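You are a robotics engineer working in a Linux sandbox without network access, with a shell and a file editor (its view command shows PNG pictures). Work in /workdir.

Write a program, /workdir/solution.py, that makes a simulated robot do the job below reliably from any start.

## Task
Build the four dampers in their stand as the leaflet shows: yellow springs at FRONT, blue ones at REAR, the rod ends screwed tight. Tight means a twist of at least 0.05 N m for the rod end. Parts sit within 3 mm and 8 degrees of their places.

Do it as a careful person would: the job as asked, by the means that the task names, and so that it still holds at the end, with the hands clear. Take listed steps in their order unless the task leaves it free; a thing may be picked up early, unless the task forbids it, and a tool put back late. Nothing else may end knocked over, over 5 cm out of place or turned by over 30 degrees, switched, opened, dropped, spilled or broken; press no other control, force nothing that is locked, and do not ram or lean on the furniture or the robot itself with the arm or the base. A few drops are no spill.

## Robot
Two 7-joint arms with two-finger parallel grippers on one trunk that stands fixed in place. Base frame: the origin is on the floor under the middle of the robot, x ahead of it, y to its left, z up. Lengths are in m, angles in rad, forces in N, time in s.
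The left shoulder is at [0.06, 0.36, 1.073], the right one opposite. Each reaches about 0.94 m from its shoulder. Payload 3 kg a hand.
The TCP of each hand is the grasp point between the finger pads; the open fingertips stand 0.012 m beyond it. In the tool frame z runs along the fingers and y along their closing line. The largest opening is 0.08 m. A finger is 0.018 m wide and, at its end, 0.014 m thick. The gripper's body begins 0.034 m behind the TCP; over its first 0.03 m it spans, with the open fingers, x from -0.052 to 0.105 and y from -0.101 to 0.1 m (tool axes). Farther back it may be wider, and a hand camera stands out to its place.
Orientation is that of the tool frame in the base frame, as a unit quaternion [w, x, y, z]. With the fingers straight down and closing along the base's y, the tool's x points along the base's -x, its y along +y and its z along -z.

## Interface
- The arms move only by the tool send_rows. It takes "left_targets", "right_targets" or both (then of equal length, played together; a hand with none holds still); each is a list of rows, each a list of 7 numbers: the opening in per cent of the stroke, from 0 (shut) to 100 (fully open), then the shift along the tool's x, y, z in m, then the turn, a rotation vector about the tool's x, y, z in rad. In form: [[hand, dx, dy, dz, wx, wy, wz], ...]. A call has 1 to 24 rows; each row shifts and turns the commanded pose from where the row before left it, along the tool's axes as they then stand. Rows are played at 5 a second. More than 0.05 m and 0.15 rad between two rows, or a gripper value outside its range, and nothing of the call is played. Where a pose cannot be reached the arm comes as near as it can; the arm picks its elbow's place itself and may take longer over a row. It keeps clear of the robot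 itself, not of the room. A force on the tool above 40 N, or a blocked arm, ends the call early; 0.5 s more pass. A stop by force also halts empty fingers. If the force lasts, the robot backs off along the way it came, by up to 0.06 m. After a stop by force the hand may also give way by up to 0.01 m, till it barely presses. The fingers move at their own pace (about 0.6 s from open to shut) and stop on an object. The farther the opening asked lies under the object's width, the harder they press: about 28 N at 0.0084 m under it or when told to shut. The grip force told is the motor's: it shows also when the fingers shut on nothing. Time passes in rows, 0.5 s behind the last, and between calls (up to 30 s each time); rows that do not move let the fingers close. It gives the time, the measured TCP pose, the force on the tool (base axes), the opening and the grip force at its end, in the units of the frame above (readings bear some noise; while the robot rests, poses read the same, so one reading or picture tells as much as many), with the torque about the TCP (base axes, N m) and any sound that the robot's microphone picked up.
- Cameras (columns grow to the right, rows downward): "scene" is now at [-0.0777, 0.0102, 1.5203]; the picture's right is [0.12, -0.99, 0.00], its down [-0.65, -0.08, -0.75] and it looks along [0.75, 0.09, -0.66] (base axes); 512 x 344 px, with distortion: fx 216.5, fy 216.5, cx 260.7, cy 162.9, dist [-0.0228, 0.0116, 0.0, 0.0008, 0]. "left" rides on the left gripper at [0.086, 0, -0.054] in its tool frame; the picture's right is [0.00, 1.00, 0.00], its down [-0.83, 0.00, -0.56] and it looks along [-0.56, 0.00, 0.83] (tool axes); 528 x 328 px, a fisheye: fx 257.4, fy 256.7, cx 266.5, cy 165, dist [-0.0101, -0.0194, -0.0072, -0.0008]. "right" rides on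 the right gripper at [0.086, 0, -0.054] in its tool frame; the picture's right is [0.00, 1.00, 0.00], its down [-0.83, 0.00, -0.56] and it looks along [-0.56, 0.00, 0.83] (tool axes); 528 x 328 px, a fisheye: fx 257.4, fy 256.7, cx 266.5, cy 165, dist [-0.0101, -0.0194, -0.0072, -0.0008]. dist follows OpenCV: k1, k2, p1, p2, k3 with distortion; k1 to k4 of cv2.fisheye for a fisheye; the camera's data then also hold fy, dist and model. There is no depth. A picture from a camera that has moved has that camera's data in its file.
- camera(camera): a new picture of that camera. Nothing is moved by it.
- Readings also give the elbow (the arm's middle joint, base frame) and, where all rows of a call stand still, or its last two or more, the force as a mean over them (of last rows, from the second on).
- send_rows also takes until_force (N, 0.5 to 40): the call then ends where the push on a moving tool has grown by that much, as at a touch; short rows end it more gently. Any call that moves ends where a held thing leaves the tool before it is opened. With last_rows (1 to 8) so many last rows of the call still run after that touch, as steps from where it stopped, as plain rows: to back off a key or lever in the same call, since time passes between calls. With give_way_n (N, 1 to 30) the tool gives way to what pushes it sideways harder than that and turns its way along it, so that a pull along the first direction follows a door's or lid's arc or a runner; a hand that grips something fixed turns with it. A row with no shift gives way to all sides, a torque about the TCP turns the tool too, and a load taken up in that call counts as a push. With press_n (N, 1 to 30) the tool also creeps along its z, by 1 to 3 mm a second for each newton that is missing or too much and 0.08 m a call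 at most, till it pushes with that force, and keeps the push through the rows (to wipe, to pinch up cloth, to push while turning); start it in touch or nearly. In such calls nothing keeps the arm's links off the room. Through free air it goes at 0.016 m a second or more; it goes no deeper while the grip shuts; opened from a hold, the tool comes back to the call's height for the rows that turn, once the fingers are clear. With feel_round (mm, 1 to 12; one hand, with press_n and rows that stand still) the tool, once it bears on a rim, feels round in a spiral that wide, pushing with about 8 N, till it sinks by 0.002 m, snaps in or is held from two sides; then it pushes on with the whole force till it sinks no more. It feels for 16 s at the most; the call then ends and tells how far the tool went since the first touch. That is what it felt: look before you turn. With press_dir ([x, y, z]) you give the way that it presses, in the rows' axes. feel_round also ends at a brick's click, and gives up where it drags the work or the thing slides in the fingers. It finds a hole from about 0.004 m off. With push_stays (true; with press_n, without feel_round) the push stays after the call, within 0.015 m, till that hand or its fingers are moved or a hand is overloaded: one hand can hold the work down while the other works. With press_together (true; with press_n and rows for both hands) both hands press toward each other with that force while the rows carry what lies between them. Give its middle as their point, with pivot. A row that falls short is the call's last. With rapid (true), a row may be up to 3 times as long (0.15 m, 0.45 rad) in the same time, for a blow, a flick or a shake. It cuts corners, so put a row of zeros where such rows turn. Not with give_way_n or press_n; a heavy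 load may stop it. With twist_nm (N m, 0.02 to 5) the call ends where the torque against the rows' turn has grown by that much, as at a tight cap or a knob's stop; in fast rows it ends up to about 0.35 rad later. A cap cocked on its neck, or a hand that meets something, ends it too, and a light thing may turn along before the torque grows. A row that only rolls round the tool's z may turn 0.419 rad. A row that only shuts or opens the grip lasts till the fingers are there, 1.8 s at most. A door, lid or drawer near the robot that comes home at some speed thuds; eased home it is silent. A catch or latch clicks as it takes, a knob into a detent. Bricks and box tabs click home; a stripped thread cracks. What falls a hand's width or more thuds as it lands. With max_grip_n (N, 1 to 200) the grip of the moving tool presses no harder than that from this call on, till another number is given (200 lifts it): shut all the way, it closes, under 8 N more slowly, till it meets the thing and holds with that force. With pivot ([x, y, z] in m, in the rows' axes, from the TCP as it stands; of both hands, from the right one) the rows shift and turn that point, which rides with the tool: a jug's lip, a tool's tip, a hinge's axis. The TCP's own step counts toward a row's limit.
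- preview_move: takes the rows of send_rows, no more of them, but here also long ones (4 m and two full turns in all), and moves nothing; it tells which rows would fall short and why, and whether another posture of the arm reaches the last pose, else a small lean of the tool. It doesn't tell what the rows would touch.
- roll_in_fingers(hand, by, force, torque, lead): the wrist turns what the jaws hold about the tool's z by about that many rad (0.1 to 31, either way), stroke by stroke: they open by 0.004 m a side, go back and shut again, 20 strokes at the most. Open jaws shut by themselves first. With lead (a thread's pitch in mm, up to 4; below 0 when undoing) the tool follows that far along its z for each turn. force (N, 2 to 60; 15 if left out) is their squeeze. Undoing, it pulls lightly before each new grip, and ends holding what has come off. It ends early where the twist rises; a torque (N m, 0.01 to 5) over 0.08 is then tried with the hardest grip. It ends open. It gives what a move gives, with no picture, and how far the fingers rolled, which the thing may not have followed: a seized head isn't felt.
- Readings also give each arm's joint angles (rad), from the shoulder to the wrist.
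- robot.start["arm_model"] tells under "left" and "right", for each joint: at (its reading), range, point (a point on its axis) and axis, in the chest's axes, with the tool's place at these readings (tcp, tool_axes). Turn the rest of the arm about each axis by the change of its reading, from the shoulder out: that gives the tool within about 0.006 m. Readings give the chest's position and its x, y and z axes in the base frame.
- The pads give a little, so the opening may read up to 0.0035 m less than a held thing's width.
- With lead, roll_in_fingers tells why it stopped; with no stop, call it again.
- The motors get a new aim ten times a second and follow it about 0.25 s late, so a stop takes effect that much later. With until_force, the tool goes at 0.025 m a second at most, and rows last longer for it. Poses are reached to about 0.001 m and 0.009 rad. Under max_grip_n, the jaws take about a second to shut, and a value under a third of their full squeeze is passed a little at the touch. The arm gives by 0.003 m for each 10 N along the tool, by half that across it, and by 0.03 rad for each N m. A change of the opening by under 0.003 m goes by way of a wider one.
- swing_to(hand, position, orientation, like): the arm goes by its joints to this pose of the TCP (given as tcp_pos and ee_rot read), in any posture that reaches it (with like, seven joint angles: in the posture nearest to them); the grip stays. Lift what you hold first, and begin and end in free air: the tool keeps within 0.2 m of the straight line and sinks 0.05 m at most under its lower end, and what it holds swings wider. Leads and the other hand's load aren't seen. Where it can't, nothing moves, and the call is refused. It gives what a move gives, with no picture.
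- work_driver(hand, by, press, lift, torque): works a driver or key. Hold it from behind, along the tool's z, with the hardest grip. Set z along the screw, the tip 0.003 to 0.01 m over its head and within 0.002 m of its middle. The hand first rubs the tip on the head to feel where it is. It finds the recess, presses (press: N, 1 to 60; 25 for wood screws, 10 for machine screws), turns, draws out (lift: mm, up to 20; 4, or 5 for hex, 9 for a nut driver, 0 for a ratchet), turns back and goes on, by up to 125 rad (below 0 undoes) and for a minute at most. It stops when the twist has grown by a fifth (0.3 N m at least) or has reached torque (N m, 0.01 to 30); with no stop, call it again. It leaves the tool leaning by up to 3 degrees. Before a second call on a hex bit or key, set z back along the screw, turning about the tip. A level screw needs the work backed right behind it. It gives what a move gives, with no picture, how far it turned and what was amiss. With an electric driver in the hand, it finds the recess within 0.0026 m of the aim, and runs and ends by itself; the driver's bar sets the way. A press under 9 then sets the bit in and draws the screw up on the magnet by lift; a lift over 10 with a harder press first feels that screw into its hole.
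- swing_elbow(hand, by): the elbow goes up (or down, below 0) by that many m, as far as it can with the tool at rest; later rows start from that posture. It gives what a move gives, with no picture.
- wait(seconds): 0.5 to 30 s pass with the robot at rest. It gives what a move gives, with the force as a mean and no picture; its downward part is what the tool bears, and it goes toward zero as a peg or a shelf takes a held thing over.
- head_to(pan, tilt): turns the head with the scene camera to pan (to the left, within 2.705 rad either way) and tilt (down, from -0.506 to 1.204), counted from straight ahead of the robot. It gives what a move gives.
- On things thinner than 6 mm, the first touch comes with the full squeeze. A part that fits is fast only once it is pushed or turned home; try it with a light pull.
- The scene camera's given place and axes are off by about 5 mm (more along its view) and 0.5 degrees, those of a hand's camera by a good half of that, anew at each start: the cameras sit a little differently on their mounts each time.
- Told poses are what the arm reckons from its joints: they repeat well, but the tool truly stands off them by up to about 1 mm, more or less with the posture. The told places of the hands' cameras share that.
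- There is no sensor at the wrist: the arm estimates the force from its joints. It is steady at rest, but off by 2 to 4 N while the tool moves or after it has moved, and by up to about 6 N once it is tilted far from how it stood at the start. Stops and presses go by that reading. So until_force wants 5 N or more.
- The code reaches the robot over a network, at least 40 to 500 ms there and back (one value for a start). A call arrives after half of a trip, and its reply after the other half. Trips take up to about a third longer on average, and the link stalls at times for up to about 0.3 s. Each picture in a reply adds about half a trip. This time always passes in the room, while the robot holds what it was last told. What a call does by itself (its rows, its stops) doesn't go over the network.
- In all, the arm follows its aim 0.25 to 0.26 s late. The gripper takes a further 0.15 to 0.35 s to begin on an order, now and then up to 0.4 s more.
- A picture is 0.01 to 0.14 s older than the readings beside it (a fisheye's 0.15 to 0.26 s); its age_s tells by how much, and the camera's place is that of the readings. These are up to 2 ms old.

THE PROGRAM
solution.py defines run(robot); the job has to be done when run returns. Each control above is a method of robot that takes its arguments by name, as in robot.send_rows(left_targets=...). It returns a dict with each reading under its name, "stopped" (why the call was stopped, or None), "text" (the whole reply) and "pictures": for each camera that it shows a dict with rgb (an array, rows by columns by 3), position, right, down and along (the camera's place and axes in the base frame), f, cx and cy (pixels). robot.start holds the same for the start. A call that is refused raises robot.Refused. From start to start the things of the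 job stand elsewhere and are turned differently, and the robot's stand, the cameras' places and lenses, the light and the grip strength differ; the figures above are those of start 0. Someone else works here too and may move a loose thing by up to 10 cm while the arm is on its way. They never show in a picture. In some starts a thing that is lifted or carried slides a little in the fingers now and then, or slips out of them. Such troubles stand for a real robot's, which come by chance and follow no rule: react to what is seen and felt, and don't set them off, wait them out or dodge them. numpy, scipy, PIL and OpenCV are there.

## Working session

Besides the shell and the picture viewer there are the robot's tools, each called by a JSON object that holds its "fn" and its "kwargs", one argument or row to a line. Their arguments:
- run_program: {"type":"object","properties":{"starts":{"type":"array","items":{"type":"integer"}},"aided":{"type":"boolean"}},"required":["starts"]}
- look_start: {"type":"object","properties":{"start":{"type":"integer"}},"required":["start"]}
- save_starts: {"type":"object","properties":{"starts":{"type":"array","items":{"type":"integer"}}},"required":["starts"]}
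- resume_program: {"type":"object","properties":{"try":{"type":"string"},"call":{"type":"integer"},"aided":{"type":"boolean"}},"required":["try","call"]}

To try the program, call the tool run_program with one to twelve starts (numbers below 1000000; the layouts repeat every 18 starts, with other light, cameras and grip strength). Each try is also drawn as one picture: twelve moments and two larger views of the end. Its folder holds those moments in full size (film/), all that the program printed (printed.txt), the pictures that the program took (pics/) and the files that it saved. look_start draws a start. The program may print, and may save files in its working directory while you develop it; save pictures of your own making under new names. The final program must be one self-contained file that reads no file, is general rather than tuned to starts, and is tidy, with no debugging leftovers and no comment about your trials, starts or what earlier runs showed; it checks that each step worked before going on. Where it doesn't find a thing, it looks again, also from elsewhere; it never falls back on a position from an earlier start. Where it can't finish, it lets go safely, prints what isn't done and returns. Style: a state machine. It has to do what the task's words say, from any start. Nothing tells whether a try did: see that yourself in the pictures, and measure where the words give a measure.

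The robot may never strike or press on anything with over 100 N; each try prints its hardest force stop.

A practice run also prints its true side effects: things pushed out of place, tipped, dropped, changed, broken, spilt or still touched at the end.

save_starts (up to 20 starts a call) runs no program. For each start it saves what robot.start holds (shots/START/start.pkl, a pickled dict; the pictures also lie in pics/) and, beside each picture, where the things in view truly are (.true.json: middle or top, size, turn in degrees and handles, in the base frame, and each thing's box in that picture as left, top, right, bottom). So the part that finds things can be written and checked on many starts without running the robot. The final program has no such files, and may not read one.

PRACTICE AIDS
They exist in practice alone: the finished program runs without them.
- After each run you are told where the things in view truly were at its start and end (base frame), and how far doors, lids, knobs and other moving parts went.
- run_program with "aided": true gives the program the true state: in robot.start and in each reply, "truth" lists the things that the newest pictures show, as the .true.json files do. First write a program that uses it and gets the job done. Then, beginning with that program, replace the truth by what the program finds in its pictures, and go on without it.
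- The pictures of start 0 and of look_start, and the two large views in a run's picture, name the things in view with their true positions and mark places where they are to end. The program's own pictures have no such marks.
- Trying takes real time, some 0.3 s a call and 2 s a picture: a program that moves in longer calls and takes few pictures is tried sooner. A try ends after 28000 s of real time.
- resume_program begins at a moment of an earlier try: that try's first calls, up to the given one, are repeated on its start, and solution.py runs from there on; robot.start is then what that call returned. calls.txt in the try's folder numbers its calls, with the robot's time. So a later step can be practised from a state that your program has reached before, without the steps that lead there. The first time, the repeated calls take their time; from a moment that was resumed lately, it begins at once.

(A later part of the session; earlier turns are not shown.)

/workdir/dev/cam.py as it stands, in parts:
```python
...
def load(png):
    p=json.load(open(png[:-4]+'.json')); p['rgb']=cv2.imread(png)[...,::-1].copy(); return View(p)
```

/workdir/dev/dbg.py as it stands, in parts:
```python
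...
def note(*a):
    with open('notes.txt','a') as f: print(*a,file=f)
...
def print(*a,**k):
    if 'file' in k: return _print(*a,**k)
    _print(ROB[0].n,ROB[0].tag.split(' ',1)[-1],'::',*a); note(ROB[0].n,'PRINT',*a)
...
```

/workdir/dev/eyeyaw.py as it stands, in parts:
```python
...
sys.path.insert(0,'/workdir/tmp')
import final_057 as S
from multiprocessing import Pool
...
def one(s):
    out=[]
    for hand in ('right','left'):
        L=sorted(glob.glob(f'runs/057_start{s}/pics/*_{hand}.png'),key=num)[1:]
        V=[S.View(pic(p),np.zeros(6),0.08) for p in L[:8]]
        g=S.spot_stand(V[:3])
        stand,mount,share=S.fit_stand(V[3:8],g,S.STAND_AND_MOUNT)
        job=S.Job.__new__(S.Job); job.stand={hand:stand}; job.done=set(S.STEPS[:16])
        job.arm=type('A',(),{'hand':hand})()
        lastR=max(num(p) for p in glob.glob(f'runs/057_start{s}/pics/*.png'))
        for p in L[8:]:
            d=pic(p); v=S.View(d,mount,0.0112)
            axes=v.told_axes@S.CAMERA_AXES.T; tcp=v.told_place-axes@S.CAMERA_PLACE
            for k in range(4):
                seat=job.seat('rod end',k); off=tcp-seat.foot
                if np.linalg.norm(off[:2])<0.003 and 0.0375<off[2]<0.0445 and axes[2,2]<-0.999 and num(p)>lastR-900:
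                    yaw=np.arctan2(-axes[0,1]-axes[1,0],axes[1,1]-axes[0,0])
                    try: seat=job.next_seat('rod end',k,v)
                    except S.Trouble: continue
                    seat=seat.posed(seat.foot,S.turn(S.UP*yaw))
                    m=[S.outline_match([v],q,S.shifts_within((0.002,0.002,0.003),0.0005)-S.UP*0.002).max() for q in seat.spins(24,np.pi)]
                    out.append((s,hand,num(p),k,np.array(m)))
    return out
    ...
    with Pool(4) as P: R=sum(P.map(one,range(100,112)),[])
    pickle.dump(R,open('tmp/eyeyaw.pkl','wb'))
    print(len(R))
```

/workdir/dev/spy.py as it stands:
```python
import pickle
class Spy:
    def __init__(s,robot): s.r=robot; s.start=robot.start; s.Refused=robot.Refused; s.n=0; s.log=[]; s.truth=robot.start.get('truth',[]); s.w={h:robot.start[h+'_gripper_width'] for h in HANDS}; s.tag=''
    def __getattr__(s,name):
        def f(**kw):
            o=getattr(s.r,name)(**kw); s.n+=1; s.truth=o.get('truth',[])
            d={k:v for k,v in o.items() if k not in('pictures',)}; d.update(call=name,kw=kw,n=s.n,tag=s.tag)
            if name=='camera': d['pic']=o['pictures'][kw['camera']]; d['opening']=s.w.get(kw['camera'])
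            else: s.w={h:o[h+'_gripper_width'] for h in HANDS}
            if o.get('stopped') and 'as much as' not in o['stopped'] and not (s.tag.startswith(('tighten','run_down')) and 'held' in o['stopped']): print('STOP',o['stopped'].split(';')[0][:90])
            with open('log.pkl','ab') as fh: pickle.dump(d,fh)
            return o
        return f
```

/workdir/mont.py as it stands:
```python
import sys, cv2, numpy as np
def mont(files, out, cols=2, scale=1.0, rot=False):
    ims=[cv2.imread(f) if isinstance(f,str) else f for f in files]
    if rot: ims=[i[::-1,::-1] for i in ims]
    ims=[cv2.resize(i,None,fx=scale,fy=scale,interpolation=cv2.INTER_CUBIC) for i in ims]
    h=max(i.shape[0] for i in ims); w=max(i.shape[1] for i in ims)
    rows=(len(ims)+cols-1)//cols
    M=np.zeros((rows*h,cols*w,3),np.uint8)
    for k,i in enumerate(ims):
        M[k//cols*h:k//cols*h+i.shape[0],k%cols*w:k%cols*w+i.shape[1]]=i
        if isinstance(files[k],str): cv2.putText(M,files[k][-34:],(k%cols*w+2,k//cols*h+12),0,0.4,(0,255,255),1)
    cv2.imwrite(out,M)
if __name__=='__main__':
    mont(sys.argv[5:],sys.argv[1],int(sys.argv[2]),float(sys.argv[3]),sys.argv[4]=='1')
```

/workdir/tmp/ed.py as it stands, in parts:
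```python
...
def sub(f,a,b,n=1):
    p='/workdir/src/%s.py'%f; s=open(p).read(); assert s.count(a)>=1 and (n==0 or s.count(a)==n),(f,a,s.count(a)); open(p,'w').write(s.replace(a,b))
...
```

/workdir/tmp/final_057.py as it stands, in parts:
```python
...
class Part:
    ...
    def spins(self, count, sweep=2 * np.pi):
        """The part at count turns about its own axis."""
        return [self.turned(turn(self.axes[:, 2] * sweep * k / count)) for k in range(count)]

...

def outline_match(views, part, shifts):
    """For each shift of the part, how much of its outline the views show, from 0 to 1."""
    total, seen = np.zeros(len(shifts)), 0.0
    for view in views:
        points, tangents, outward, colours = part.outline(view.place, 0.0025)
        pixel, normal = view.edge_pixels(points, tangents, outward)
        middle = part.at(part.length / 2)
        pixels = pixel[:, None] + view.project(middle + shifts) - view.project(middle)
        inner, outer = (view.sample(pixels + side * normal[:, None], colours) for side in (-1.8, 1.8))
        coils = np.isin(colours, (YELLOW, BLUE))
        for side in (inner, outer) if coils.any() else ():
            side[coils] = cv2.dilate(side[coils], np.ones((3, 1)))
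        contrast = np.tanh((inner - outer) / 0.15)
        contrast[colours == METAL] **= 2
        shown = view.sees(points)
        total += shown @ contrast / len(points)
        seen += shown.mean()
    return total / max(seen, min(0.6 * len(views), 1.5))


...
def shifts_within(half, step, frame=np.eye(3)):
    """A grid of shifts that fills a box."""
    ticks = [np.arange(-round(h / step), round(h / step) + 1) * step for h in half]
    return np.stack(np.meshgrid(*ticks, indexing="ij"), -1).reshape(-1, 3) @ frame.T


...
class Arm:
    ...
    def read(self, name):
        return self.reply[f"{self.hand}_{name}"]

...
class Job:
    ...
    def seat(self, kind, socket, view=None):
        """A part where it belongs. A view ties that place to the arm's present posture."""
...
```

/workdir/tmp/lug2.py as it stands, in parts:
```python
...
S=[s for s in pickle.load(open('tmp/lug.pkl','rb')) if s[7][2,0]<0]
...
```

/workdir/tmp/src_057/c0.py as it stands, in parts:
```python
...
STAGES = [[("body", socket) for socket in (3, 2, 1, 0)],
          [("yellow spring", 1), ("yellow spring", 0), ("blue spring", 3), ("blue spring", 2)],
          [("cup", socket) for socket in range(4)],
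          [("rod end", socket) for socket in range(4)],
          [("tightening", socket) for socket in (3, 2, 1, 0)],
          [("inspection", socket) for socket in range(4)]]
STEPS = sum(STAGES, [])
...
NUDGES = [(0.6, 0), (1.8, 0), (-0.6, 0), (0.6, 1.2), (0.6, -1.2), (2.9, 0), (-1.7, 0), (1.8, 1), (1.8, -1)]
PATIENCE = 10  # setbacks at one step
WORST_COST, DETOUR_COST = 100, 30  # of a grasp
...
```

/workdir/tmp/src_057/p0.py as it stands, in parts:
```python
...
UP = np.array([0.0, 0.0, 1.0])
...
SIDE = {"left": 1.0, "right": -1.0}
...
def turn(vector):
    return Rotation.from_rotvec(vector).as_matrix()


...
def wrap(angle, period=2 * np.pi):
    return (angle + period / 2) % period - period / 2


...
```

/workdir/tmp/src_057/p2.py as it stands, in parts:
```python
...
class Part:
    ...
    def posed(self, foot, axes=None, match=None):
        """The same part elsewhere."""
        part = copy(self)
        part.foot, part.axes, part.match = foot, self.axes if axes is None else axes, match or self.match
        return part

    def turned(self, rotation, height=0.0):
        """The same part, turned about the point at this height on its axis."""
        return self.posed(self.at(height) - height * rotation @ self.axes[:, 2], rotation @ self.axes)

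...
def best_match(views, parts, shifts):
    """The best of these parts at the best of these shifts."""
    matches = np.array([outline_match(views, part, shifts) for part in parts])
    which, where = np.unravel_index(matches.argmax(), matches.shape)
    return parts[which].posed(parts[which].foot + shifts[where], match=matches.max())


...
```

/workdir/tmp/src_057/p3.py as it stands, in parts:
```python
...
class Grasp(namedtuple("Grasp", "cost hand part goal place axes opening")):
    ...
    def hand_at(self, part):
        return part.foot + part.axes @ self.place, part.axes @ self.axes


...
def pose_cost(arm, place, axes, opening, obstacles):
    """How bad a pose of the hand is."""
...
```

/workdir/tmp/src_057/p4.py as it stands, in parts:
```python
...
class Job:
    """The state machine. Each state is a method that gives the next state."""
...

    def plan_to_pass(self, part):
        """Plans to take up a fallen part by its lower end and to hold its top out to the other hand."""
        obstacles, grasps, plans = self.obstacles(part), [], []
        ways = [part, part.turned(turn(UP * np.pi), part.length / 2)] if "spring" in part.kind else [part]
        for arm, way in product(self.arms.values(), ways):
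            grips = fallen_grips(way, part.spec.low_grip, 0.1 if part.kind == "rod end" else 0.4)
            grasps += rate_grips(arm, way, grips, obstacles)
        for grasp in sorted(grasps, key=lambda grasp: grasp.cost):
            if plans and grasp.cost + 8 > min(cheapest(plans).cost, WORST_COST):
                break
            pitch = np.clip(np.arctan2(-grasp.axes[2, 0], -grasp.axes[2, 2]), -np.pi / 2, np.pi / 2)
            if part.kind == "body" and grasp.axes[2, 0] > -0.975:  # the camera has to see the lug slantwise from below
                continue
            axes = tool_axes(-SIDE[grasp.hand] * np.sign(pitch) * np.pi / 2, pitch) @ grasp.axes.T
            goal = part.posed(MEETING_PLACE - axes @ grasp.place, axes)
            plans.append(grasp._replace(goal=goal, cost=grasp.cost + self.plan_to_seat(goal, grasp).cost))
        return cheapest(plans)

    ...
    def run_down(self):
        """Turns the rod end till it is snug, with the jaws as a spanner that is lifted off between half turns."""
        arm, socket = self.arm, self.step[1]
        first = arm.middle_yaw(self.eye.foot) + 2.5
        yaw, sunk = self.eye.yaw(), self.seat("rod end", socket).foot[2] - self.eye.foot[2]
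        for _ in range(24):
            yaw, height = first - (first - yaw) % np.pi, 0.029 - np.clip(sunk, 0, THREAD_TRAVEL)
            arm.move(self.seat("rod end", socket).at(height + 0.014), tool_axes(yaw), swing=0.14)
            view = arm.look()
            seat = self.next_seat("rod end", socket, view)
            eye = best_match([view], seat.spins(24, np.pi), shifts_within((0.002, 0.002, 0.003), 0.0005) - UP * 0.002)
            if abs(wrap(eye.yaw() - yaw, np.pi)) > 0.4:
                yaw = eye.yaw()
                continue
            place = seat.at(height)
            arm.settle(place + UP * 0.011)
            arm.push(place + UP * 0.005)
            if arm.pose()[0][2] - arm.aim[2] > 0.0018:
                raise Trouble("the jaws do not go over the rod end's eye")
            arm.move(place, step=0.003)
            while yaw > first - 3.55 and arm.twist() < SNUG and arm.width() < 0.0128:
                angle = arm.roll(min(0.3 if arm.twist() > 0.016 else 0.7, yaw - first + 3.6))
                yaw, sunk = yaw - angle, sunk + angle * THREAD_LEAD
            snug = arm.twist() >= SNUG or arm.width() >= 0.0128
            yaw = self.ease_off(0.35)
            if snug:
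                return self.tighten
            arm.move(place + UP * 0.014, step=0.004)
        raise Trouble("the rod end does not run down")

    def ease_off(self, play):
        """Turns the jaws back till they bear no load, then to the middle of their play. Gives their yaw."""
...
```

View /workdir/tmp/m3.png

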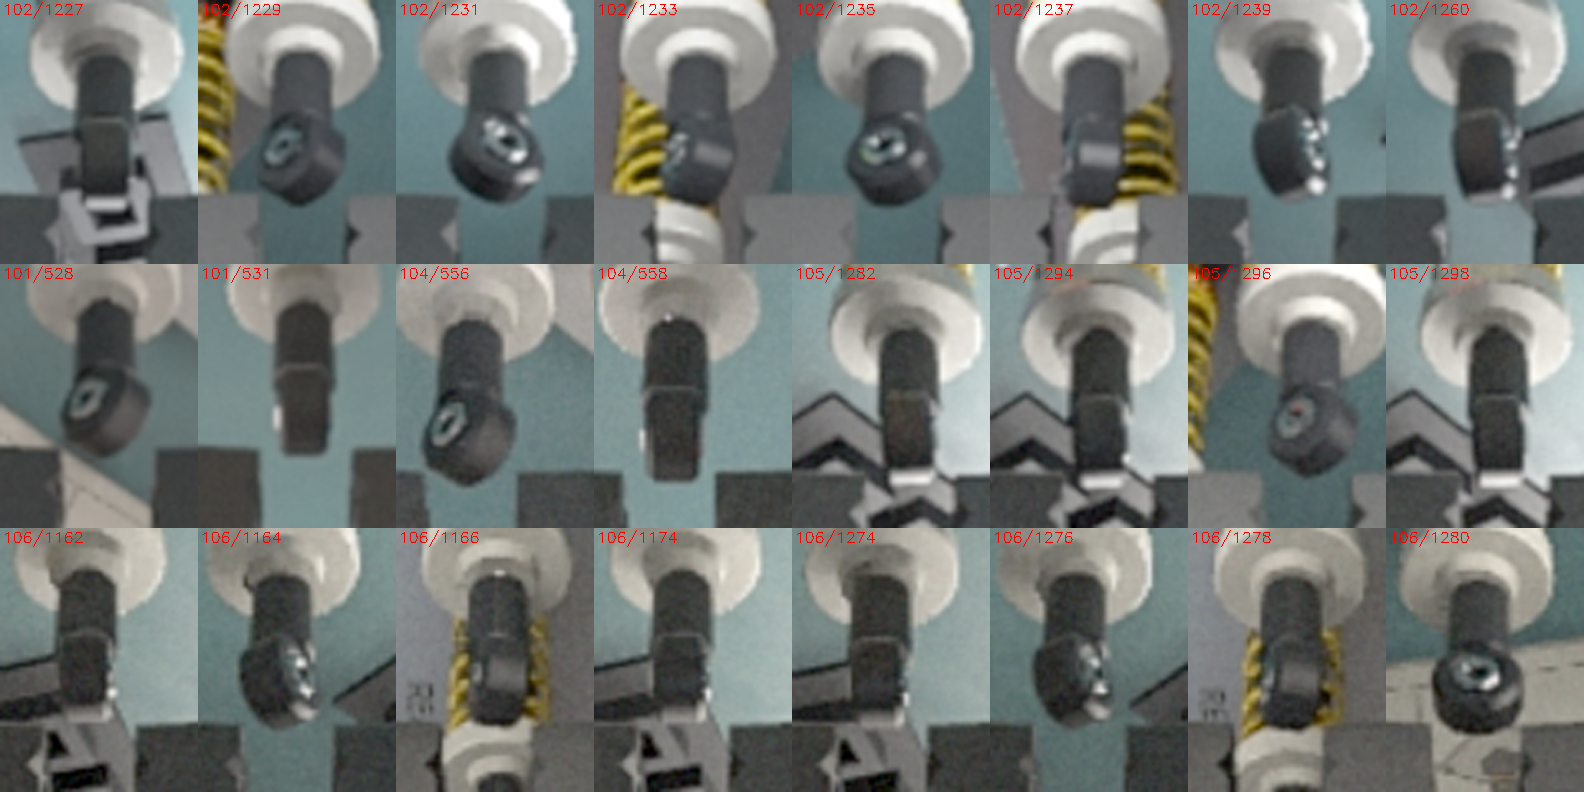

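```bash
cd /workdir && python3 - <<'E'
s=open('tmp/final_057.py').read()
s=s.replace("def outline_match(views, part, shifts):","def outline_match(views, part, shifts, band=1.8):").replace("for side in (-1.8, 1.8))","for side in (-band, band))")
open('tmp/final_b.py','w').write(s)
s=open('dev/eyeyaw.py').read()
s=s.replace('final_057','final_b').replace("m=[S.outline_match([v],q,S.shifts_within((0.002,0.002,0.003),0.0005)-S.UP*0.002).max() for q in seat.spins(24,np.pi)]",
"m=[[S.outline_match([v],q,S.shifts_within((0.002,0.002,0.003),0.0005)-S.UP*0.002,b).max() for q in seat.spins(24,np.pi)] for b in (1.8,1.2,0.9,0.6,0.4)]").replace('eyeyaw.pkl','eyeyaw2.pkl').replace('Pool(4)','Pool(2)')
open('dev/eyeyaw2.py','w').write(s)
E
time OMP_NUM_THREADS=1 python3 dev/eyeyaw2.py
cat > tmp/ey4.py <<'E'
import pickle, numpy as np
R=pickle.load(open('tmp/eyeyaw2.pkl','rb'))
ang=(np.arange(24)*np.pi/24+np.pi/2)%np.pi-np.pi/2
near=np.abs(ang)<=0.38
for s,h,n,k,M in R:
    if any(not near[m.argmax()] for m in M): print(s,h[0],n,k,' | '.join('%5.2f %.2f'%(ang[m.argmax()],m.max()-m[0]) for m in M))
for j in range(5):
    good=[M[j] for s,h,n,k,M in R if near[M[j].argmax()]]
    print(j,'best',np.percentile([m.max() for m in good],[0,5,50]).round(2),'angle',np.percentile([ang[m.argmax()] for m in good],[1,5,25,50,75,95,99]).round(2),
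     'margin .79',np.percentile([m.max()-max(m[(m.argmax()+o)%24] for o in (6,-6)) for m in good],[1,5,25,50]).round(2))
E
python3 tmp/ey4.py
```

```text
642
100 r 525 3 -0.79 0.24 | -0.79 0.24 | -0.79 0.25 | -0.79 0.24 | -0.65 0.22
101 r 528 3  1.18 0.19 | -0.79 0.22 | -0.79 0.23 | -0.79 0.20 | -0.79 0.16
102 l 1153 0  0.13 0.06 |  0.13 0.04 |  1.05 0.02 |  1.05 0.02 |  1.05 0.01
102 l 1227 0  0.79 0.05 |  0.79 0.02 |  0.79 0.01 |  0.00 0.00 |  0.00 0.00
102 l 1229 0  1.18 0.15 |  1.18 0.17 |  1.18 0.19 | -0.79 0.18 | -0.79 0.16
102 l 1231 0 -0.65 0.15 | -1.57 0.16 | -1.05 0.16 | -1.57 0.15 |  0.79 0.13
102 l 1233 0  0.79 0.17 |  0.79 0.17 |  0.79 0.17 |  0.79 0.16 |  0.79 0.15
102 l 1235 0 -1.05 0.19 | -1.05 0.22 | -1.05 0.23 | -1.05 0.23 | -1.05 0.20
102 l 1237 0 -0.65 0.10 | -0.65 0.10 | -0.65 0.10 | -0.65 0.10 | -0.65 0.10
102 l 1239 0  0.13 0.01 |  0.52 0.01 |  0.52 0.02 |  0.52 0.04 |  0.52 0.05
103 r 1027 3 -0.79 0.18 | -0.79 0.20 | -0.79 0.21 | -0.79 0.20 | -0.79 0.18
103 l 1507 1  0.79 0.01 |  0.00 0.00 |  0.00 0.00 |  0.00 0.00 | -0.13 0.00
103 l 1519 1 -0.39 0.02 | -0.13 0.00 | -0.13 0.01 | -0.13 0.01 | -0.13 0.01
103 l 1521 1  0.13 0.03 |  0.79 0.04 |  0.79 0.04 | -0.79 0.04 | -0.79 0.05
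104 r 556 3 -0.79 0.24 | -0.79 0.27 | -0.79 0.28 | -0.79 0.29 | -0.79 0.26
105 l 1170 0 -0.39 0.04 | -0.39 0.07 | -0.13 0.06 | -0.39 0.06 | -0.39 0.07
105 l 1183 0 -0.39 0.04 | -0.13 0.05 | -0.13 0.07 | -0.26 0.06 | -0.26 0.09
105 l 1195 0 -0.39 0.08 | -0.13 0.07 | -0.13 0.08 | -0.13 0.07 | -0.26 0.06
105 l 1258 0 -0.39 0.04 | -0.13 0.06 | -0.13 0.05 | -0.13 0.05 | -0.26 0.05
105 l 1294 0  0.92 0.12 |  0.92 0.10 |  0.92 0.08 | -0.13 0.08 | -0.13 0.08
105 l 1296 0 -0.92 0.14 | -0.92 0.15 | -0.92 0.16 | -0.92 0.15 | -0.92 0.13
106 l 1164 0  0.79 0.05 |  0.79 0.07 |  0.79 0.07 |  0.92 0.07 |  0.92 0.06
106 l 1166 0 -0.52 0.10 |  1.18 0.09 | -0.79 0.07 | -0.39 0.07 | -0.39 0.06
106 l 1187 0 -0.39 0.02 |  0.00 0.00 |  0.00 0.00 | -0.13 0.01 | -0.13 0.00
106 l 1200 0 -0.39 0.03 | -0.13 0.01 | -0.13 0.01 | -0.13 0.03 | -0.13 0.03
106 l 1214 0  0.79 0.06 |  0.79 0.14 |  0.79 0.14 |  0.79 0.14 |  0.79 0.13
106 l 1216 0  0.65 0.09 |  0.26 0.10 |  0.26 0.10 |  0.26 0.11 |  0.26 0.12
106 l 1249 0 -0.52 0.04 |  0.13 0.01 |  0.13 0.03 |  0.13 0.04 |  0.13 0.05
106 l 1251 0  0.79 0.06 |  0.79 0.08 |  0.79 0.10 |  0.79 0.09 |  0.79 0.09
106 l 1254 0 -0.39 0.14 | -0.39 0.15 | -0.39 0.16 | -1.18 0.17 | -1.18 0.17
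106 l 1276 0 -0.92 0.08 |  0.92 0.09 |  0.92 0.09 |  0.92 0.09 |  0.92 0.07
106 l 1278 0  1.31 0.16 |  1.31 0.19 |  1.31 0.21 |  1.31 0.22 |  1.31 0.18
106 l 1280 0  0.92 0.20 | -1.31 0.20 | -1.31 0.21 | -1.57 0.23 | -1.57 0.23
106 l 1282 0 -0.92 0.10 | -0.92 0.11 | -0.79 0.11 | -0.79 0.10 | -0.79 0.07
106 l 1284 0 -1.44 0.23 |  1.44 0.22 |  1.44 0.23 | -1.44 0.24 | -1.44 0.25
106 l 1302 0  0.13 0.02 |  0.13 0.03 |  0.13 0.03 |  0.92 0.03 |  0.92 0.04
107 r 527 3 -0.65 0.19 | -0.65 0.23 | -0.65 0.24 | -0.65 0.23 | -0.65 0.20
107 l 762 2 -0.26 0.09 | -0.26 0.15 | -0.26 0.18 | -0.39 0.20 | -0.39 0.18
108 l 749 2  0.39 0.02 |  0.26 0.03 |  0.26 0.03 |  0.13 0.05 |  0.13 0.05
110 r 532 3 -0.79 0.21 | -0.79 0.23 | -0.79 0.23 | -0.79 0.21 | -0.65 0.19
111 r 524 3 -0.92 0.17 | -0.79 0.19 | -0.79 0.19 | -0.79 0.19 | -0.65 0.16
0 best [0.85 0.9  0.99] angle [-0.26 -0.13 -0.13  0.    0.13  0.26  0.26] margin .79 [0.03 0.05 0.1  0.13]
1 best [0.8  0.85 0.97] angle [-0.26 -0.13 -0.13  0.    0.13  0.13  0.26] margin .79 [0.05 0.09 0.13 0.16]
2 best [0.74 0.81 0.94] angle [-0.26 -0.13 -0.13  0.    0.13  0.13  0.26] margin .79 [0.07 0.1  0.14 0.17]
3 best [0.66 0.72 0.87] angle [-0.13 -0.13 -0.13  0.    0.13  0.13  0.26] margin .79 [0.06 0.09 0.14 0.18]
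4 best [0.54 0.62 0.77] angle [-0.25 -0.13 -0.13  0.    0.13  0.13  0.26] margin .79 [0.04 0.08 0.12 0.16]
real	2m6.557s
user	3m56.046s
sys	0m0.964s
```

```bash
cd /workdir && P=runs/057_start103/pics; python3 mont.py tmp/m4.png 3 1.0 0 $P/160_left.png $P/162_left.png $P/165_left.png $P/235_left.png $P/245_left.png $P/262_left.png $P/325_left.png $P/330_left.png $P/340_left.png $P/448_left.png $P/553_left.png $P/577_left.png; sed -n 222,246p runs/057_start103/calls.txt | tr '\n' ';'
```

```text
222 356.7 s camera;223 358.9 s send_rows;224 360.1 s send_rows;225 361.8 s send_rows;226 361.9 s camera;227 364.2 s send_rows;228 365.4 s send_rows;229 367.1 s send_rows;230 367.2 s camera;231 369.1 s send_rows;232 370.3 s send_rows;233 372.0 s send_rows;234 372.1 s camera;235 373.8 s send_rows;236 374.9 s send_rows;237 376.7 s send_rows;238 376.8 s camera;239 378.5 s send_rows;240 379.6 s send_rows;241 381.4 s send_rows;242 381.5 s camera;243 383.2 s send_rows;244 384.3 s send_rows;245 386.9 s send_rows;246 386.9 s camera;
```

View /workdir/tmp/m4.png

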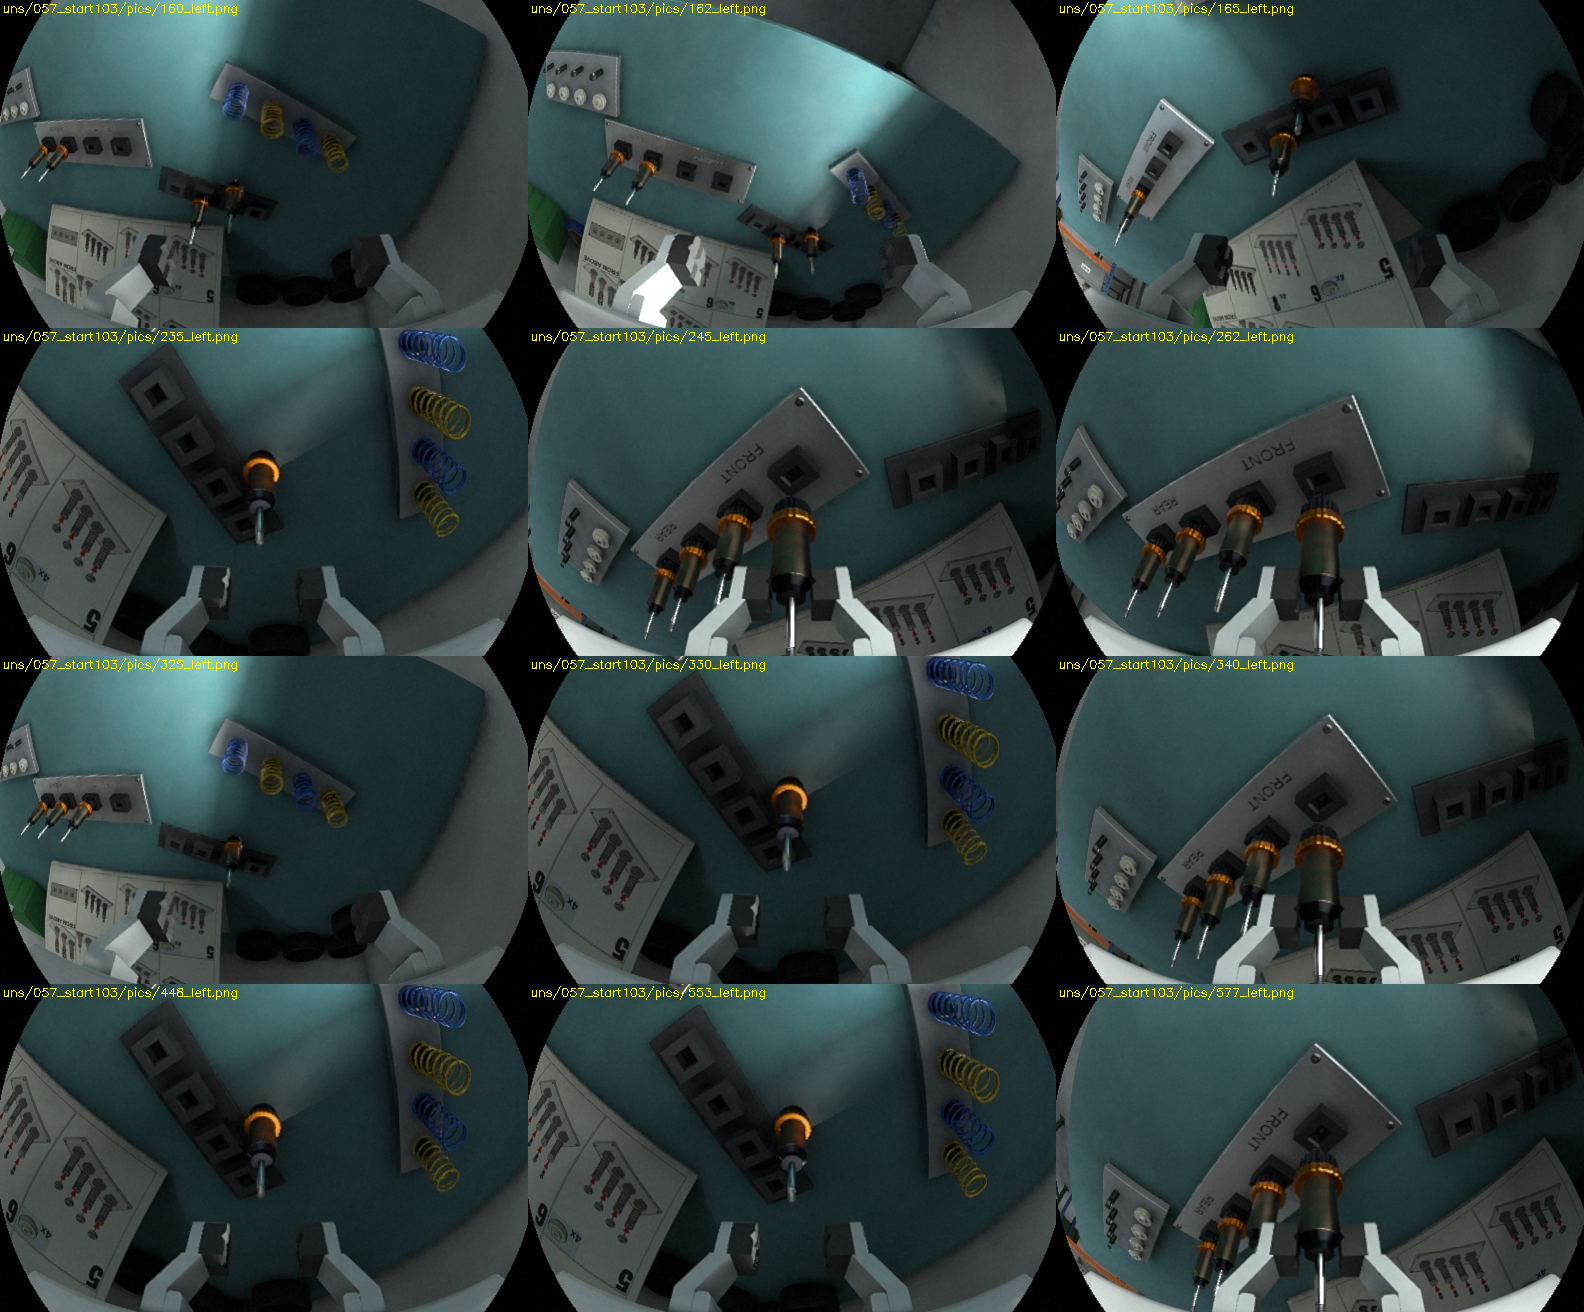

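```bash
cd /workdir && cat tmp/ed.py; echo ----; cat dev/mkres.py; echo ----; cat dev/two.py; echo ----; cat dev/dbg.py | head -70; grep -n "NUDGES\|RUNNING_GAP" src/*.py
```

```text
import re
def sub(f,a,b,n=1):
    p='/workdir/src/%s.py'%f; s=open(p).read(); assert s.count(a)>=1 and (n==0 or s.count(a)==n),(f,a,s.count(a)); open(p,'w').write(s.replace(a,b))
def between(f,a,b,new):
    p='/workdir/src/%s.py'%f; s=open(p).read(); i=s.index(a); j=s.index(b,i+1) if b else len(s); open(p,'w').write(s[:i]+new+s[j:])
----
# usage: mkres.py run call -> writes tmp/res.py with the Job state at that call
import sys,pickle,glob,numpy as np
run,n=sys.argv[1],int(sys.argv[2]); S=[]
with open('/workdir/runs/%s/states.pkl'%run,'rb') as f:
    while True:
        try: S.append(pickle.load(f))
        except EOFError: break
s=[s for s in S if s['n']<=n][-1]
if 'done' not in s: s.update(done={(k,i) for i,b in enumerate(s['built']) for k in b},step=s['todo'][0],pegs=[],stock=[])
if len(s['pegs']) and not isinstance(s['pegs'][0],tuple):
    P=s['pegs']; Q=[]
    for p in P:
        d=sorted((q-p for q in P),key=np.linalg.norm)[1]; d/=np.linalg.norm(d); Q.append(('cup',p,np.array([d,[-d[1],d[0],0],[0,0,1]]).T))
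    s['pegs']=Q
f=lambda D:'{'+','.join('%r:np.array(%r)'%(k,np.array(v).tolist()) for k,v in D.items())+'}'
open('/workdir/tmp/res.py','w').write('''
def job_at(robot):
    ROB[:]=[Spy(robot)]; ROB[0].n=%d; j=Job(ROB[0]); j.stand=%s; j.done=%r; j.step=%r
    j.pegs=[Part(k,np.array(f),np.array(a)) for k,f,a in %r]; j.stock=[Part(k,np.array(f),np.array(a)) for k,f,a in %r]
    for h,m in %s.items(): j.arms[h].mount=m
    return j
def tn(r,name,p): return min([t for t in r['truth'] if name in t['name']],key=lambda t:np.linalg.norm(np.array(t['centre'])-p),default=None)
def tr(a,tag='',names=('body','end')):
    p=a.pose()[0]
    _print(a.robot.n,tag,'w %%.1f'%%(a.width()*1e3),a.read('grasp_force'),np.round(p*1e3,1),'lag %%.1f'%%((p-a.aim)[2]*1e3),'Fz',a.read('contact_force')[2],*[t and '%%s y%%d t%%d'%%(np.round(np.array(t['centre'])*1e3).astype(int).tolist(),t['yaw'],t['tilt']) for t in [tn(a.reply,n,p) for n in names]],'STOP' if a.reply['stopped'] else '')
def run(robot): job_at(robot).run()
'''%(n,f(s['stand']),s['done'],s['step'],[(k,p.tolist(),a.tolist()) for k,p,a in s['pegs']],[(k,p.tolist(),a.tolist()) for k,p,a in s['stock']],f(s['mount'])))
----
del STAGES[2:]; del STEPS[8:]
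----

_run=run
def _hook(name,after):
    f=getattr(Job,name)
    def g(self,*a,**k):
        if name in STATES: self.robot.tag='%s %s %s'%((name,)+self.step)
        pre=self.held; r=f(self,*a,**k)
        if after: after(self,r,pre,*a)
        return r
    g.__name__=name; setattr(Job,name,g)
def note(*a):
    with open('notes.txt','a') as f: print(*a,file=f)
np.set_printoptions(suppress=True,linewidth=200,precision=1)
STATES=('find_stand','find_part','choose_part','find_stray','pick_part','carry_part','insert_part','check_part','find_eye','run_down','tighten','inspect','recover','finish','examine','straighten','lay_aside','hold_out','take_over')
for n in STATES: _hook(n,None)
_hook('measure_held',lambda s,r,pre,v:note(s.robot.n,s.robot.tag,'held',s.held.foot*1e3,'lean %.1f'%np.degrees(s.in_hand().lean()),_err(s.robot,s.in_hand())))
_hook('lifts_damper',lambda s,r,pre,k:note(s.robot.n,s.robot.tag,'lifted',r))
_hook('measure_eye',lambda s,r,pre:note(s.robot.n,s.robot.tag,'sunk %.1f'%(r[1]*1e3)))
def _yp(A): return '%d/%d'%(np.degrees(np.arctan2(-A[0,1]-A[1,0],A[1,1]-A[0,0])),np.degrees(np.arcsin(-A[2,0]*0.99999)))
def _gr(s,r,pre,*a):
    g=s.grasp
    if g and (r is None or r==s.pick_part): note(s.robot.n,s.robot.tag,'GRASP',s.after_pick.__name__,g.hand,g.part.foot*1e3,'cost %.1f open %.0f'%(g.cost,g.opening*1e3),*([] if g.goal is None else [_yp(g.hand_at(g.part)[1]),_yp(g.hand_at(g.goal)[1]),g.goal.foot*1e3]),'w %.1f'%(s.arm.width()*1e3))
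_hook('close_on',_gr); _hook('find_stray',_gr)
_low=Arm.lower
def _l(self,*p): h=_low(self,*p); note(self.robot.n,self.robot.tag,'high %.1f'%(h*1e3)); return h
Arm.lower=_l
ROB=[]
import sys
def _wrapf(name):
    f=globals()[name]
    def g(views,p,*a,**k):
        r=f(views,p,*a,**k); R=ROB[0]; who=sys._getframe(1).f_code.co_name
        if who not in('spot_parts','measure_held') and (name=='fit_part' or who in('check_part','lifts_damper','run_down')): q=p[0] if isinstance(p,list) else p; note(R.n,R.tag,who,name[:3],r.kind,'m %.2f'%r.match,r.foot*1e3,'yaw %.0f lean %.0f'%(np.degrees(r.bearing() if r.lies() else r.yaw()),np.degrees(r.lean())),_err(R,r))
        return r
    globals()[name]=g
_wrapf('best_match'); _wrapf('fit_part')
_print=print
def print(*a,**k):
    if 'file' in k: return _print(*a,**k)
    _print(ROB[0].n,ROB[0].tag.split(' ',1)[-1],'::',*a); note(ROB[0].n,'PRINT',*a)
def _state(self):
    with open('states.pkl','ab') as f: pickle.dump(dict(n=self.robot.n,stand=self.stand,done=self.done,step=self.step,pegs=[(p.kind,p.foot,p.axes) for p in self.pegs],stock=[(p.kind,p.foot,p.axes) for p in self.stock],mount={h:a.mount for h,a in self.arms.items()}),f)
_hook('next_step',lambda s,r,pre:_state(s))
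def run(robot):
    ROB[:]=[Spy(robot)]; _run(ROB[0]); _print(' '*3000)

def _err(R,p):
    T=[t for t in R.truth if t['name'].endswith(p.kind.split()[-1])]; c=p.at(Part(p.kind).length/2)
    if not T: return ''
    t=min(T,key=lambda t:np.linalg.norm(t['centre']-c)); return 'err %s y%d t%d'%(np.round((c-t['centre'])*1e3).astype(int),t['yaw'],t['tilt'])
src/c0.py:60:NUDGES = [(0.6, 0), (1.8, 0), (-0.6, 0), (0.6, 1.2), (0.6, -1.2), (2.9, 0), (-1.7, 0), (1.8, 1), (1.8, -1)]
src/c0.py:67:RUNNING_GAP, TIGHTENING_GAP = 0.0112, 0.0087
src/p4.py:443:        nudges = [(ahead, aside, 0) for ahead, aside in NUDGES]
src/p4.py:491:        self.arm.set_gap(RUNNING_GAP)
```

```bash
cd /workdir && python3 - <<'E'
exec(open('tmp/ed.py').read())
sub('p4','''        nudges = [(ahead, aside, 0) for ahead, aside in NUDGES]
        if kind == "body":
            nudges[1:1] = [(0, 0, twist) for twist in (0.14, -0.14, 0.28, -0.28)]
        for ahead, aside, twist in nudges:
''','''        for ahead, aside, twist in self.plan_nudges():
''')
sub('p4','''    def plan_to_pass(self, part):
''','''    def plan_nudges(self):
        """The shifts and twists at which to try the held part. A body's lug may be turned any way."""
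        nudges = [(ahead, aside, 0) for ahead, aside in NUDGES]
        obstacles = self.obstacles(self.grasp.part, self.step[1])

        def has_room(twist):
            pose = self.grasp.hand_at(self.grasp.goal.turned(turn(UP * twist)))
            return pose_cost(self.arm, *pose, self.grasp.opening, obstacles) < DETOUR_COST

        if self.step[0] == "body":
            sweep = -SIDE[self.arm.hand] * LUG_PLAY * np.arange(3, np.pi / LUG_PLAY - 2)
            nudges[1:1] = [(0, 0, k * LUG_PLAY) for k in (1, -1, 2, -2)]
            nudges += [(0, 0, twist) for twist in takewhile(has_room, sweep)]
        return nudges

    def plan_to_pass(self, part):
''')
sub('c0','''PATIENCE = 10''','''LUG_PLAY = 0.14  # how far a body's lug may be turned and still go into its socket
PATIENCE = 10''')
sub('p4','''        for _ in range(24):
            yaw, height =''','''        trust = 0.0  # how much better another yaw has to match than the expected one
        for _ in range(24):
            yaw, height =''')
sub('p4','''            eye = best_match([view], seat.spins(24, np.pi), shifts_within((0.002, 0.002, 0.003), 0.0005) - UP * 0.002)
            if abs(wrap(eye.yaw() - yaw, np.pi)) > 0.4:
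''','''            shifts = shifts_within((0.002, 0.002, 0.003), 0.0005) - UP * 0.002
            eye = best_match([view], seat.spins(24, np.pi), shifts)
            expected = best_match([view], [seat.posed(seat.foot, turn(UP * yaw))], shifts)
            if abs(wrap(eye.yaw() - yaw, np.pi)) > 0.4 and eye.match > expected.match + trust:
''')
sub('p4','''            yaw = self.ease_off(0.35)
''','''            yaw, trust = self.ease_off(0.35), 0.13
''')
E
cat > dev/lug.py <<'E'

del STAGES[1:]; del STEPS[4:]
_row=tray_row
def tray_row(parts,pegs):
    rng=np.random.default_rng(int(abs(parts[0].foot[0])*1e6) if parts else 0)
    return [p.turned(turn(UP*rng.uniform(0.4,2.75))) for p in _row(parts,pegs)]
_pn=Job.plan_nudges
def _g(self):
    r=_pn(self); note(self.robot.n,self.robot.tag,'NUDGES',len(r)); return r
Job.plan_nudges=_g
E
./mk.sh src/p4.py dev/spy.py dev/dbg.py dev/lug.py
```

```text
(no output)
```

{"fn": "run_program", "kwargs": {
  "starts": [68,69,70,71],
  "aided": true
}}

```text
start 68: the program ran to its end; ended at 1218 s after 697 calls; force stops 0; side effects: none; picture: runs/058_start68/film.png
truly, at the start (base frame, m): damper body middle [0.853, 0.402, 0.793], turned -72.0 degrees; damper spring middle [0.626, 0.266, 0.778], turned -93.0 degrees; spring cup middle [0.755, -0.23, 0.758], turned -112.0 degrees; damper body middle [0.867, 0.36, 0.793], turned -72.0 degrees; damper spring middle [0.622, 0.178, 0.778], turned -93.0 degrees; spring cup middle [0.739, -0.271, 0.758], turned -112.0 degrees; damper body middle [0.881, 0.319, 0.793], turned -72.0 degrees; damper spring middle [0.62, 0.134, 0.778], turned -93.0 degrees; spring cup middle [0.722, -0.312, 0.758], turned -112.0 degrees; damper body middle [0.895,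 0.277, 0.793], turned -72.0 degrees; damper spring middle [0.624, 0.222, 0.778], turned -93.0 degrees; spring cup middle [0.706, -0.353, 0.758], turned -112.0 degrees; rod end middle [0.714, -0.214, 0.765], turned -112.0 degrees; rod end middle [0.698, -0.255, 0.765], turned -112.0 degrees; rod end middle [0.681, -0.296, 0.765], turned -112.0 degrees; rod end middle [0.665, -0.337, 0.765], turned -112.0 degrees
truly, at the end (base frame, m): damper body middle [0.765, 0.007, 0.797], turned -89.0 degrees; damper spring middle [0.626, 0.266, 0.778], turned -93.0 degrees; spring cup middle [0.755, -0.23, 0.758], turned -112.0 degrees; damper body middle [0.765, -0.049, 0.797], turned -90.0 degrees; damper spring middle [0.621, 0.179, 0.778], turned -92.0 degrees; spring cup middle [0.739, -0.271, 0.758], turned -112.0 degrees; damper body middle [0.765, 0.063, 0.797], turned -86.0 degrees; damper spring middle [0.62, 0.134, 0.778], turned -93.0 degrees; spring cup middle [0.722, -0.312, 0.758], turned -112.0 degrees; damper body middle [0.675, 0.131, 0.753], turned 128.0 degrees; damper spring middle [0.624, 0.222, 0.778], turned -93.0 degrees; spring cup middle [0.706, -0.353, 0.758], turned -112.0 degrees; rod end middle [0.714, -0.214, 0.765], turned -112.0 degrees; rod end middle [0.698, -0.255, 0.765], turned -112.0 degrees; rod end middle [0.681, -0.296, 0.765], turned -112.0 degrees; rod end middle [0.665, -0.337, 0.765], turned -112.0 degrees

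start 69: the program ran to its end; ended at 938 s after 699 calls; force stops 0; side effects: none; picture: runs/058_start69/film.png
truly, at the start (base frame, m): damper body middle [0.775, 0.371, 0.793], turned -66.0 degrees; damper spring middle [0.672, 0.242, 0.778], turned -88.0 degrees; spring cup middle [0.657, -0.125, 0.758], turned -73.0 degrees; damper body middle [0.793, 0.331, 0.793], turned -66.0 degrees; damper spring middle [0.675, 0.154, 0.778], turned -88.0 degrees; spring cup middle [0.67, -0.167, 0.758], turned -73.0 degrees; damper body middle [0.811, 0.291, 0.793], turned -66.0 degrees; damper spring middle [0.677, 0.11, 0.778], turned -88.0 degrees; spring cup middle [0.683, -0.209, 0.758], turned -73.0 degrees; damper body middle [0.829, 0.251, 0.793], turned -66.0 degrees; damper spring middle [0.674, 0.198, 0.778], turned -88.0 degrees; spring cup middle [0.695, -0.251, 0.758], turned -73.0 degrees; rod end middle [0.615, -0.137, 0.765], turned -73.0 degrees; rod end middle [0.628, -0.18, 0.765], turned -73.0 degrees; rod end middle [0.641, -0.222, 0.765], turned -73.0 degrees; rod end middle [0.653, -0.264, 0.765], turned -73.0 degrees
truly, at the end (base frame, m): damper body middle [0.765, 0.062, 0.797], turned -92.0 degrees; damper spring middle [0.672, 0.242, 0.778], turned -88.0 degrees; spring cup middle [0.657, -0.125, 0.758], turned -73.0 degrees; damper body middle [0.765, -0.049, 0.797], turned -88.0 degrees; damper spring middle [0.675, 0.154, 0.778], turned -88.0 degrees; spring cup middle [0.67, -0.167, 0.758], turned -73.0 degrees; damper body middle [0.765, 0.007, 0.797], turned -85.0 degrees; damper spring middle [0.677, 0.11, 0.778], turned -88.0 degrees; spring cup middle [0.683, -0.209, 0.758], turned -73.0 degrees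; damper body middle [0.765, 0.119, 0.797], turned -90.0 degrees; damper spring middle [0.674, 0.198, 0.778], turned -88.0 degrees; spring cup middle [0.695, -0.251, 0.758], turned -73.0 degrees; rod end middle [0.615, -0.137, 0.765], turned -73.0 degrees; rod end middle [0.628, -0.18, 0.765], turned -73.0 degrees; rod end middle [0.641, -0.222, 0.765], turned -73.0 degrees; rod end middle [0.653, -0.264, 0.765], turned -73.0 degrees

start 70: the program ran to its end; ended at 2051 s after 1405 calls; force stops 0; side effects: none; picture: runs/058_start70/film.png
truly, at the start (base frame, m): damper body middle [0.823, 0.386, 0.793], turned -89.0 degrees; damper spring middle [0.625, 0.297, 0.778], turned -56.0 degrees; spring cup middle [0.669, -0.058, 0.758], turned -61.0 degrees; damper body middle [0.825, 0.342, 0.793], turned -89.0 degrees; damper spring middle [0.675, 0.224, 0.778], turned -56.0 degrees; spring cup middle [0.691, -0.097, 0.758], turned -61.0 degrees; damper body middle [0.826, 0.298, 0.793], turned -89.0 degrees; damper spring middle [0.699, 0.188, 0.778], turned -56.0 degrees; spring cup middle [0.712, -0.135, 0.758], turned -61.0 degrees; damper body middle [0.827, 0.254, 0.793], turned -89.0 degrees; damper spring middle [0.65, 0.261, 0.778], turned -56.0 degrees; spring cup middle [0.733, -0.174, 0.758], turned -61.0 degrees; rod end middle [0.631, -0.079, 0.765], turned -61.0 degrees; rod end middle [0.652, -0.118, 0.765], turned -61.0 degrees; rod end middle [0.673, -0.156, 0.765], turned -61.0 degrees; rod end middle [0.695, -0.195, 0.765], turned -61.0 degrees
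truly, at the end (base frame, m): damper body middle [0.765, 0.063, 0.797], turned -87.0 degrees; damper spring middle [0.625, 0.297, 0.778], turned -56.0 degrees; spring cup middle [0.669, -0.058, 0.758], turned -61.0 degrees; damper body middle [0.765, 0.119, 0.797], turned 90.0 degrees; damper spring middle [0.675, 0.224, 0.778], turned -56.0 degrees; spring cup middle [0.691, -0.097, 0.758], turned -61.0 degrees; damper body middle [0.765, 0.006, 0.797], turned -90.0 degrees; damper spring middle [0.699, 0.188, 0.778], turned -56.0 degrees; spring cup middle [0.712, -0.135, 0.758], turned -61.0 degrees; damper body middle [0.765, -0.049, 0.797], turned -86.0 degrees; damper spring middle [0.65, 0.261, 0.778], turned -56.0 degrees; spring cup middle [0.733, -0.174, 0.758], turned -61.0 degrees; rod end middle [0.631, -0.079, 0.765], turned -61.0 degrees; rod end middle [0.652, -0.118, 0.765], turned -61.0 degrees; rod end middle [0.673, -0.156, 0.765], turned -61.0 degrees; rod end middle [0.695, -0.195, 0.765], turned -61.0 degrees

start 71: the program ran to its end; ended at 1178 s after 881 calls; force stops 0; side effects: none; picture: runs/058_start71/film.png
truly, at the start (base frame, m): damper body middle [0.812, 0.399, 0.793], turned -66.0 degrees; damper spring middle [0.65, 0.326, 0.778], turned -62.0 degrees; spring cup middle [0.809, -0.14, 0.758], turned -95.0 degrees; damper body middle [0.83, 0.359, 0.793], turned -66.0 degrees; damper spring middle [0.692, 0.249, 0.778], turned -62.0 degrees; spring cup middle [0.806, -0.184, 0.758], turned -95.0 degrees; damper body middle [0.848, 0.319, 0.793], turned -66.0 degrees; damper spring middle [0.712, 0.21, 0.778], turned -62.0 degrees; spring cup middle [0.802, -0.227, 0.758], turned -95.0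 degrees; damper body middle [0.866, 0.279, 0.793], turned -66.0 degrees; damper spring middle [0.671, 0.287, 0.778], turned -62.0 degrees; spring cup middle [0.798, -0.271, 0.758], turned -95.0 degrees; rod end middle [0.766, -0.136, 0.765], turned -95.0 degrees; rod end middle [0.762, -0.18, 0.765], turned -95.0 degrees; rod end middle [0.758, -0.224, 0.765], turned -95.0 degrees; rod end middle [0.755, -0.268, 0.765], turned -95.0 degrees
truly, at the end (base frame, m): damper body middle [0.765, 0.063, 0.797], turned -86.0 degrees; damper spring middle [0.65, 0.326, 0.778], turned -62.0 degrees; spring cup middle [0.809, -0.14, 0.758], turned -95.0 degrees; damper body middle [0.765, 0.007, 0.797], turned -89.0 degrees; damper spring middle [0.692, 0.249, 0.778], turned -62.0 degrees; spring cup middle [0.806, -0.184, 0.758], turned -95.0 degrees; damper body middle [0.765, -0.049, 0.797], turned -86.0 degrees; damper spring middle [0.712, 0.21, 0.778], turned -62.0 degrees; spring cup middle [0.802, -0.227, 0.758], turned -95.0 degrees; damper body middle [0.765, 0.119, 0.797], turned 90.0 degrees; damper spring middle [0.671, 0.287, 0.778], turned -62.0 degrees; spring cup middle [0.798, -0.271, 0.758], turned -95.0 degrees; rod end middle [0.766, -0.136, 0.765], turned -95.0 degrees; rod end middle [0.762, -0.18, 0.765], turned -95.0 degrees; rod end middle [0.758, -0.224, 0.765], turned -95.0 degrees; rod end middle [0.755, -0.268, 0.765], turned -95.0 degrees
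```

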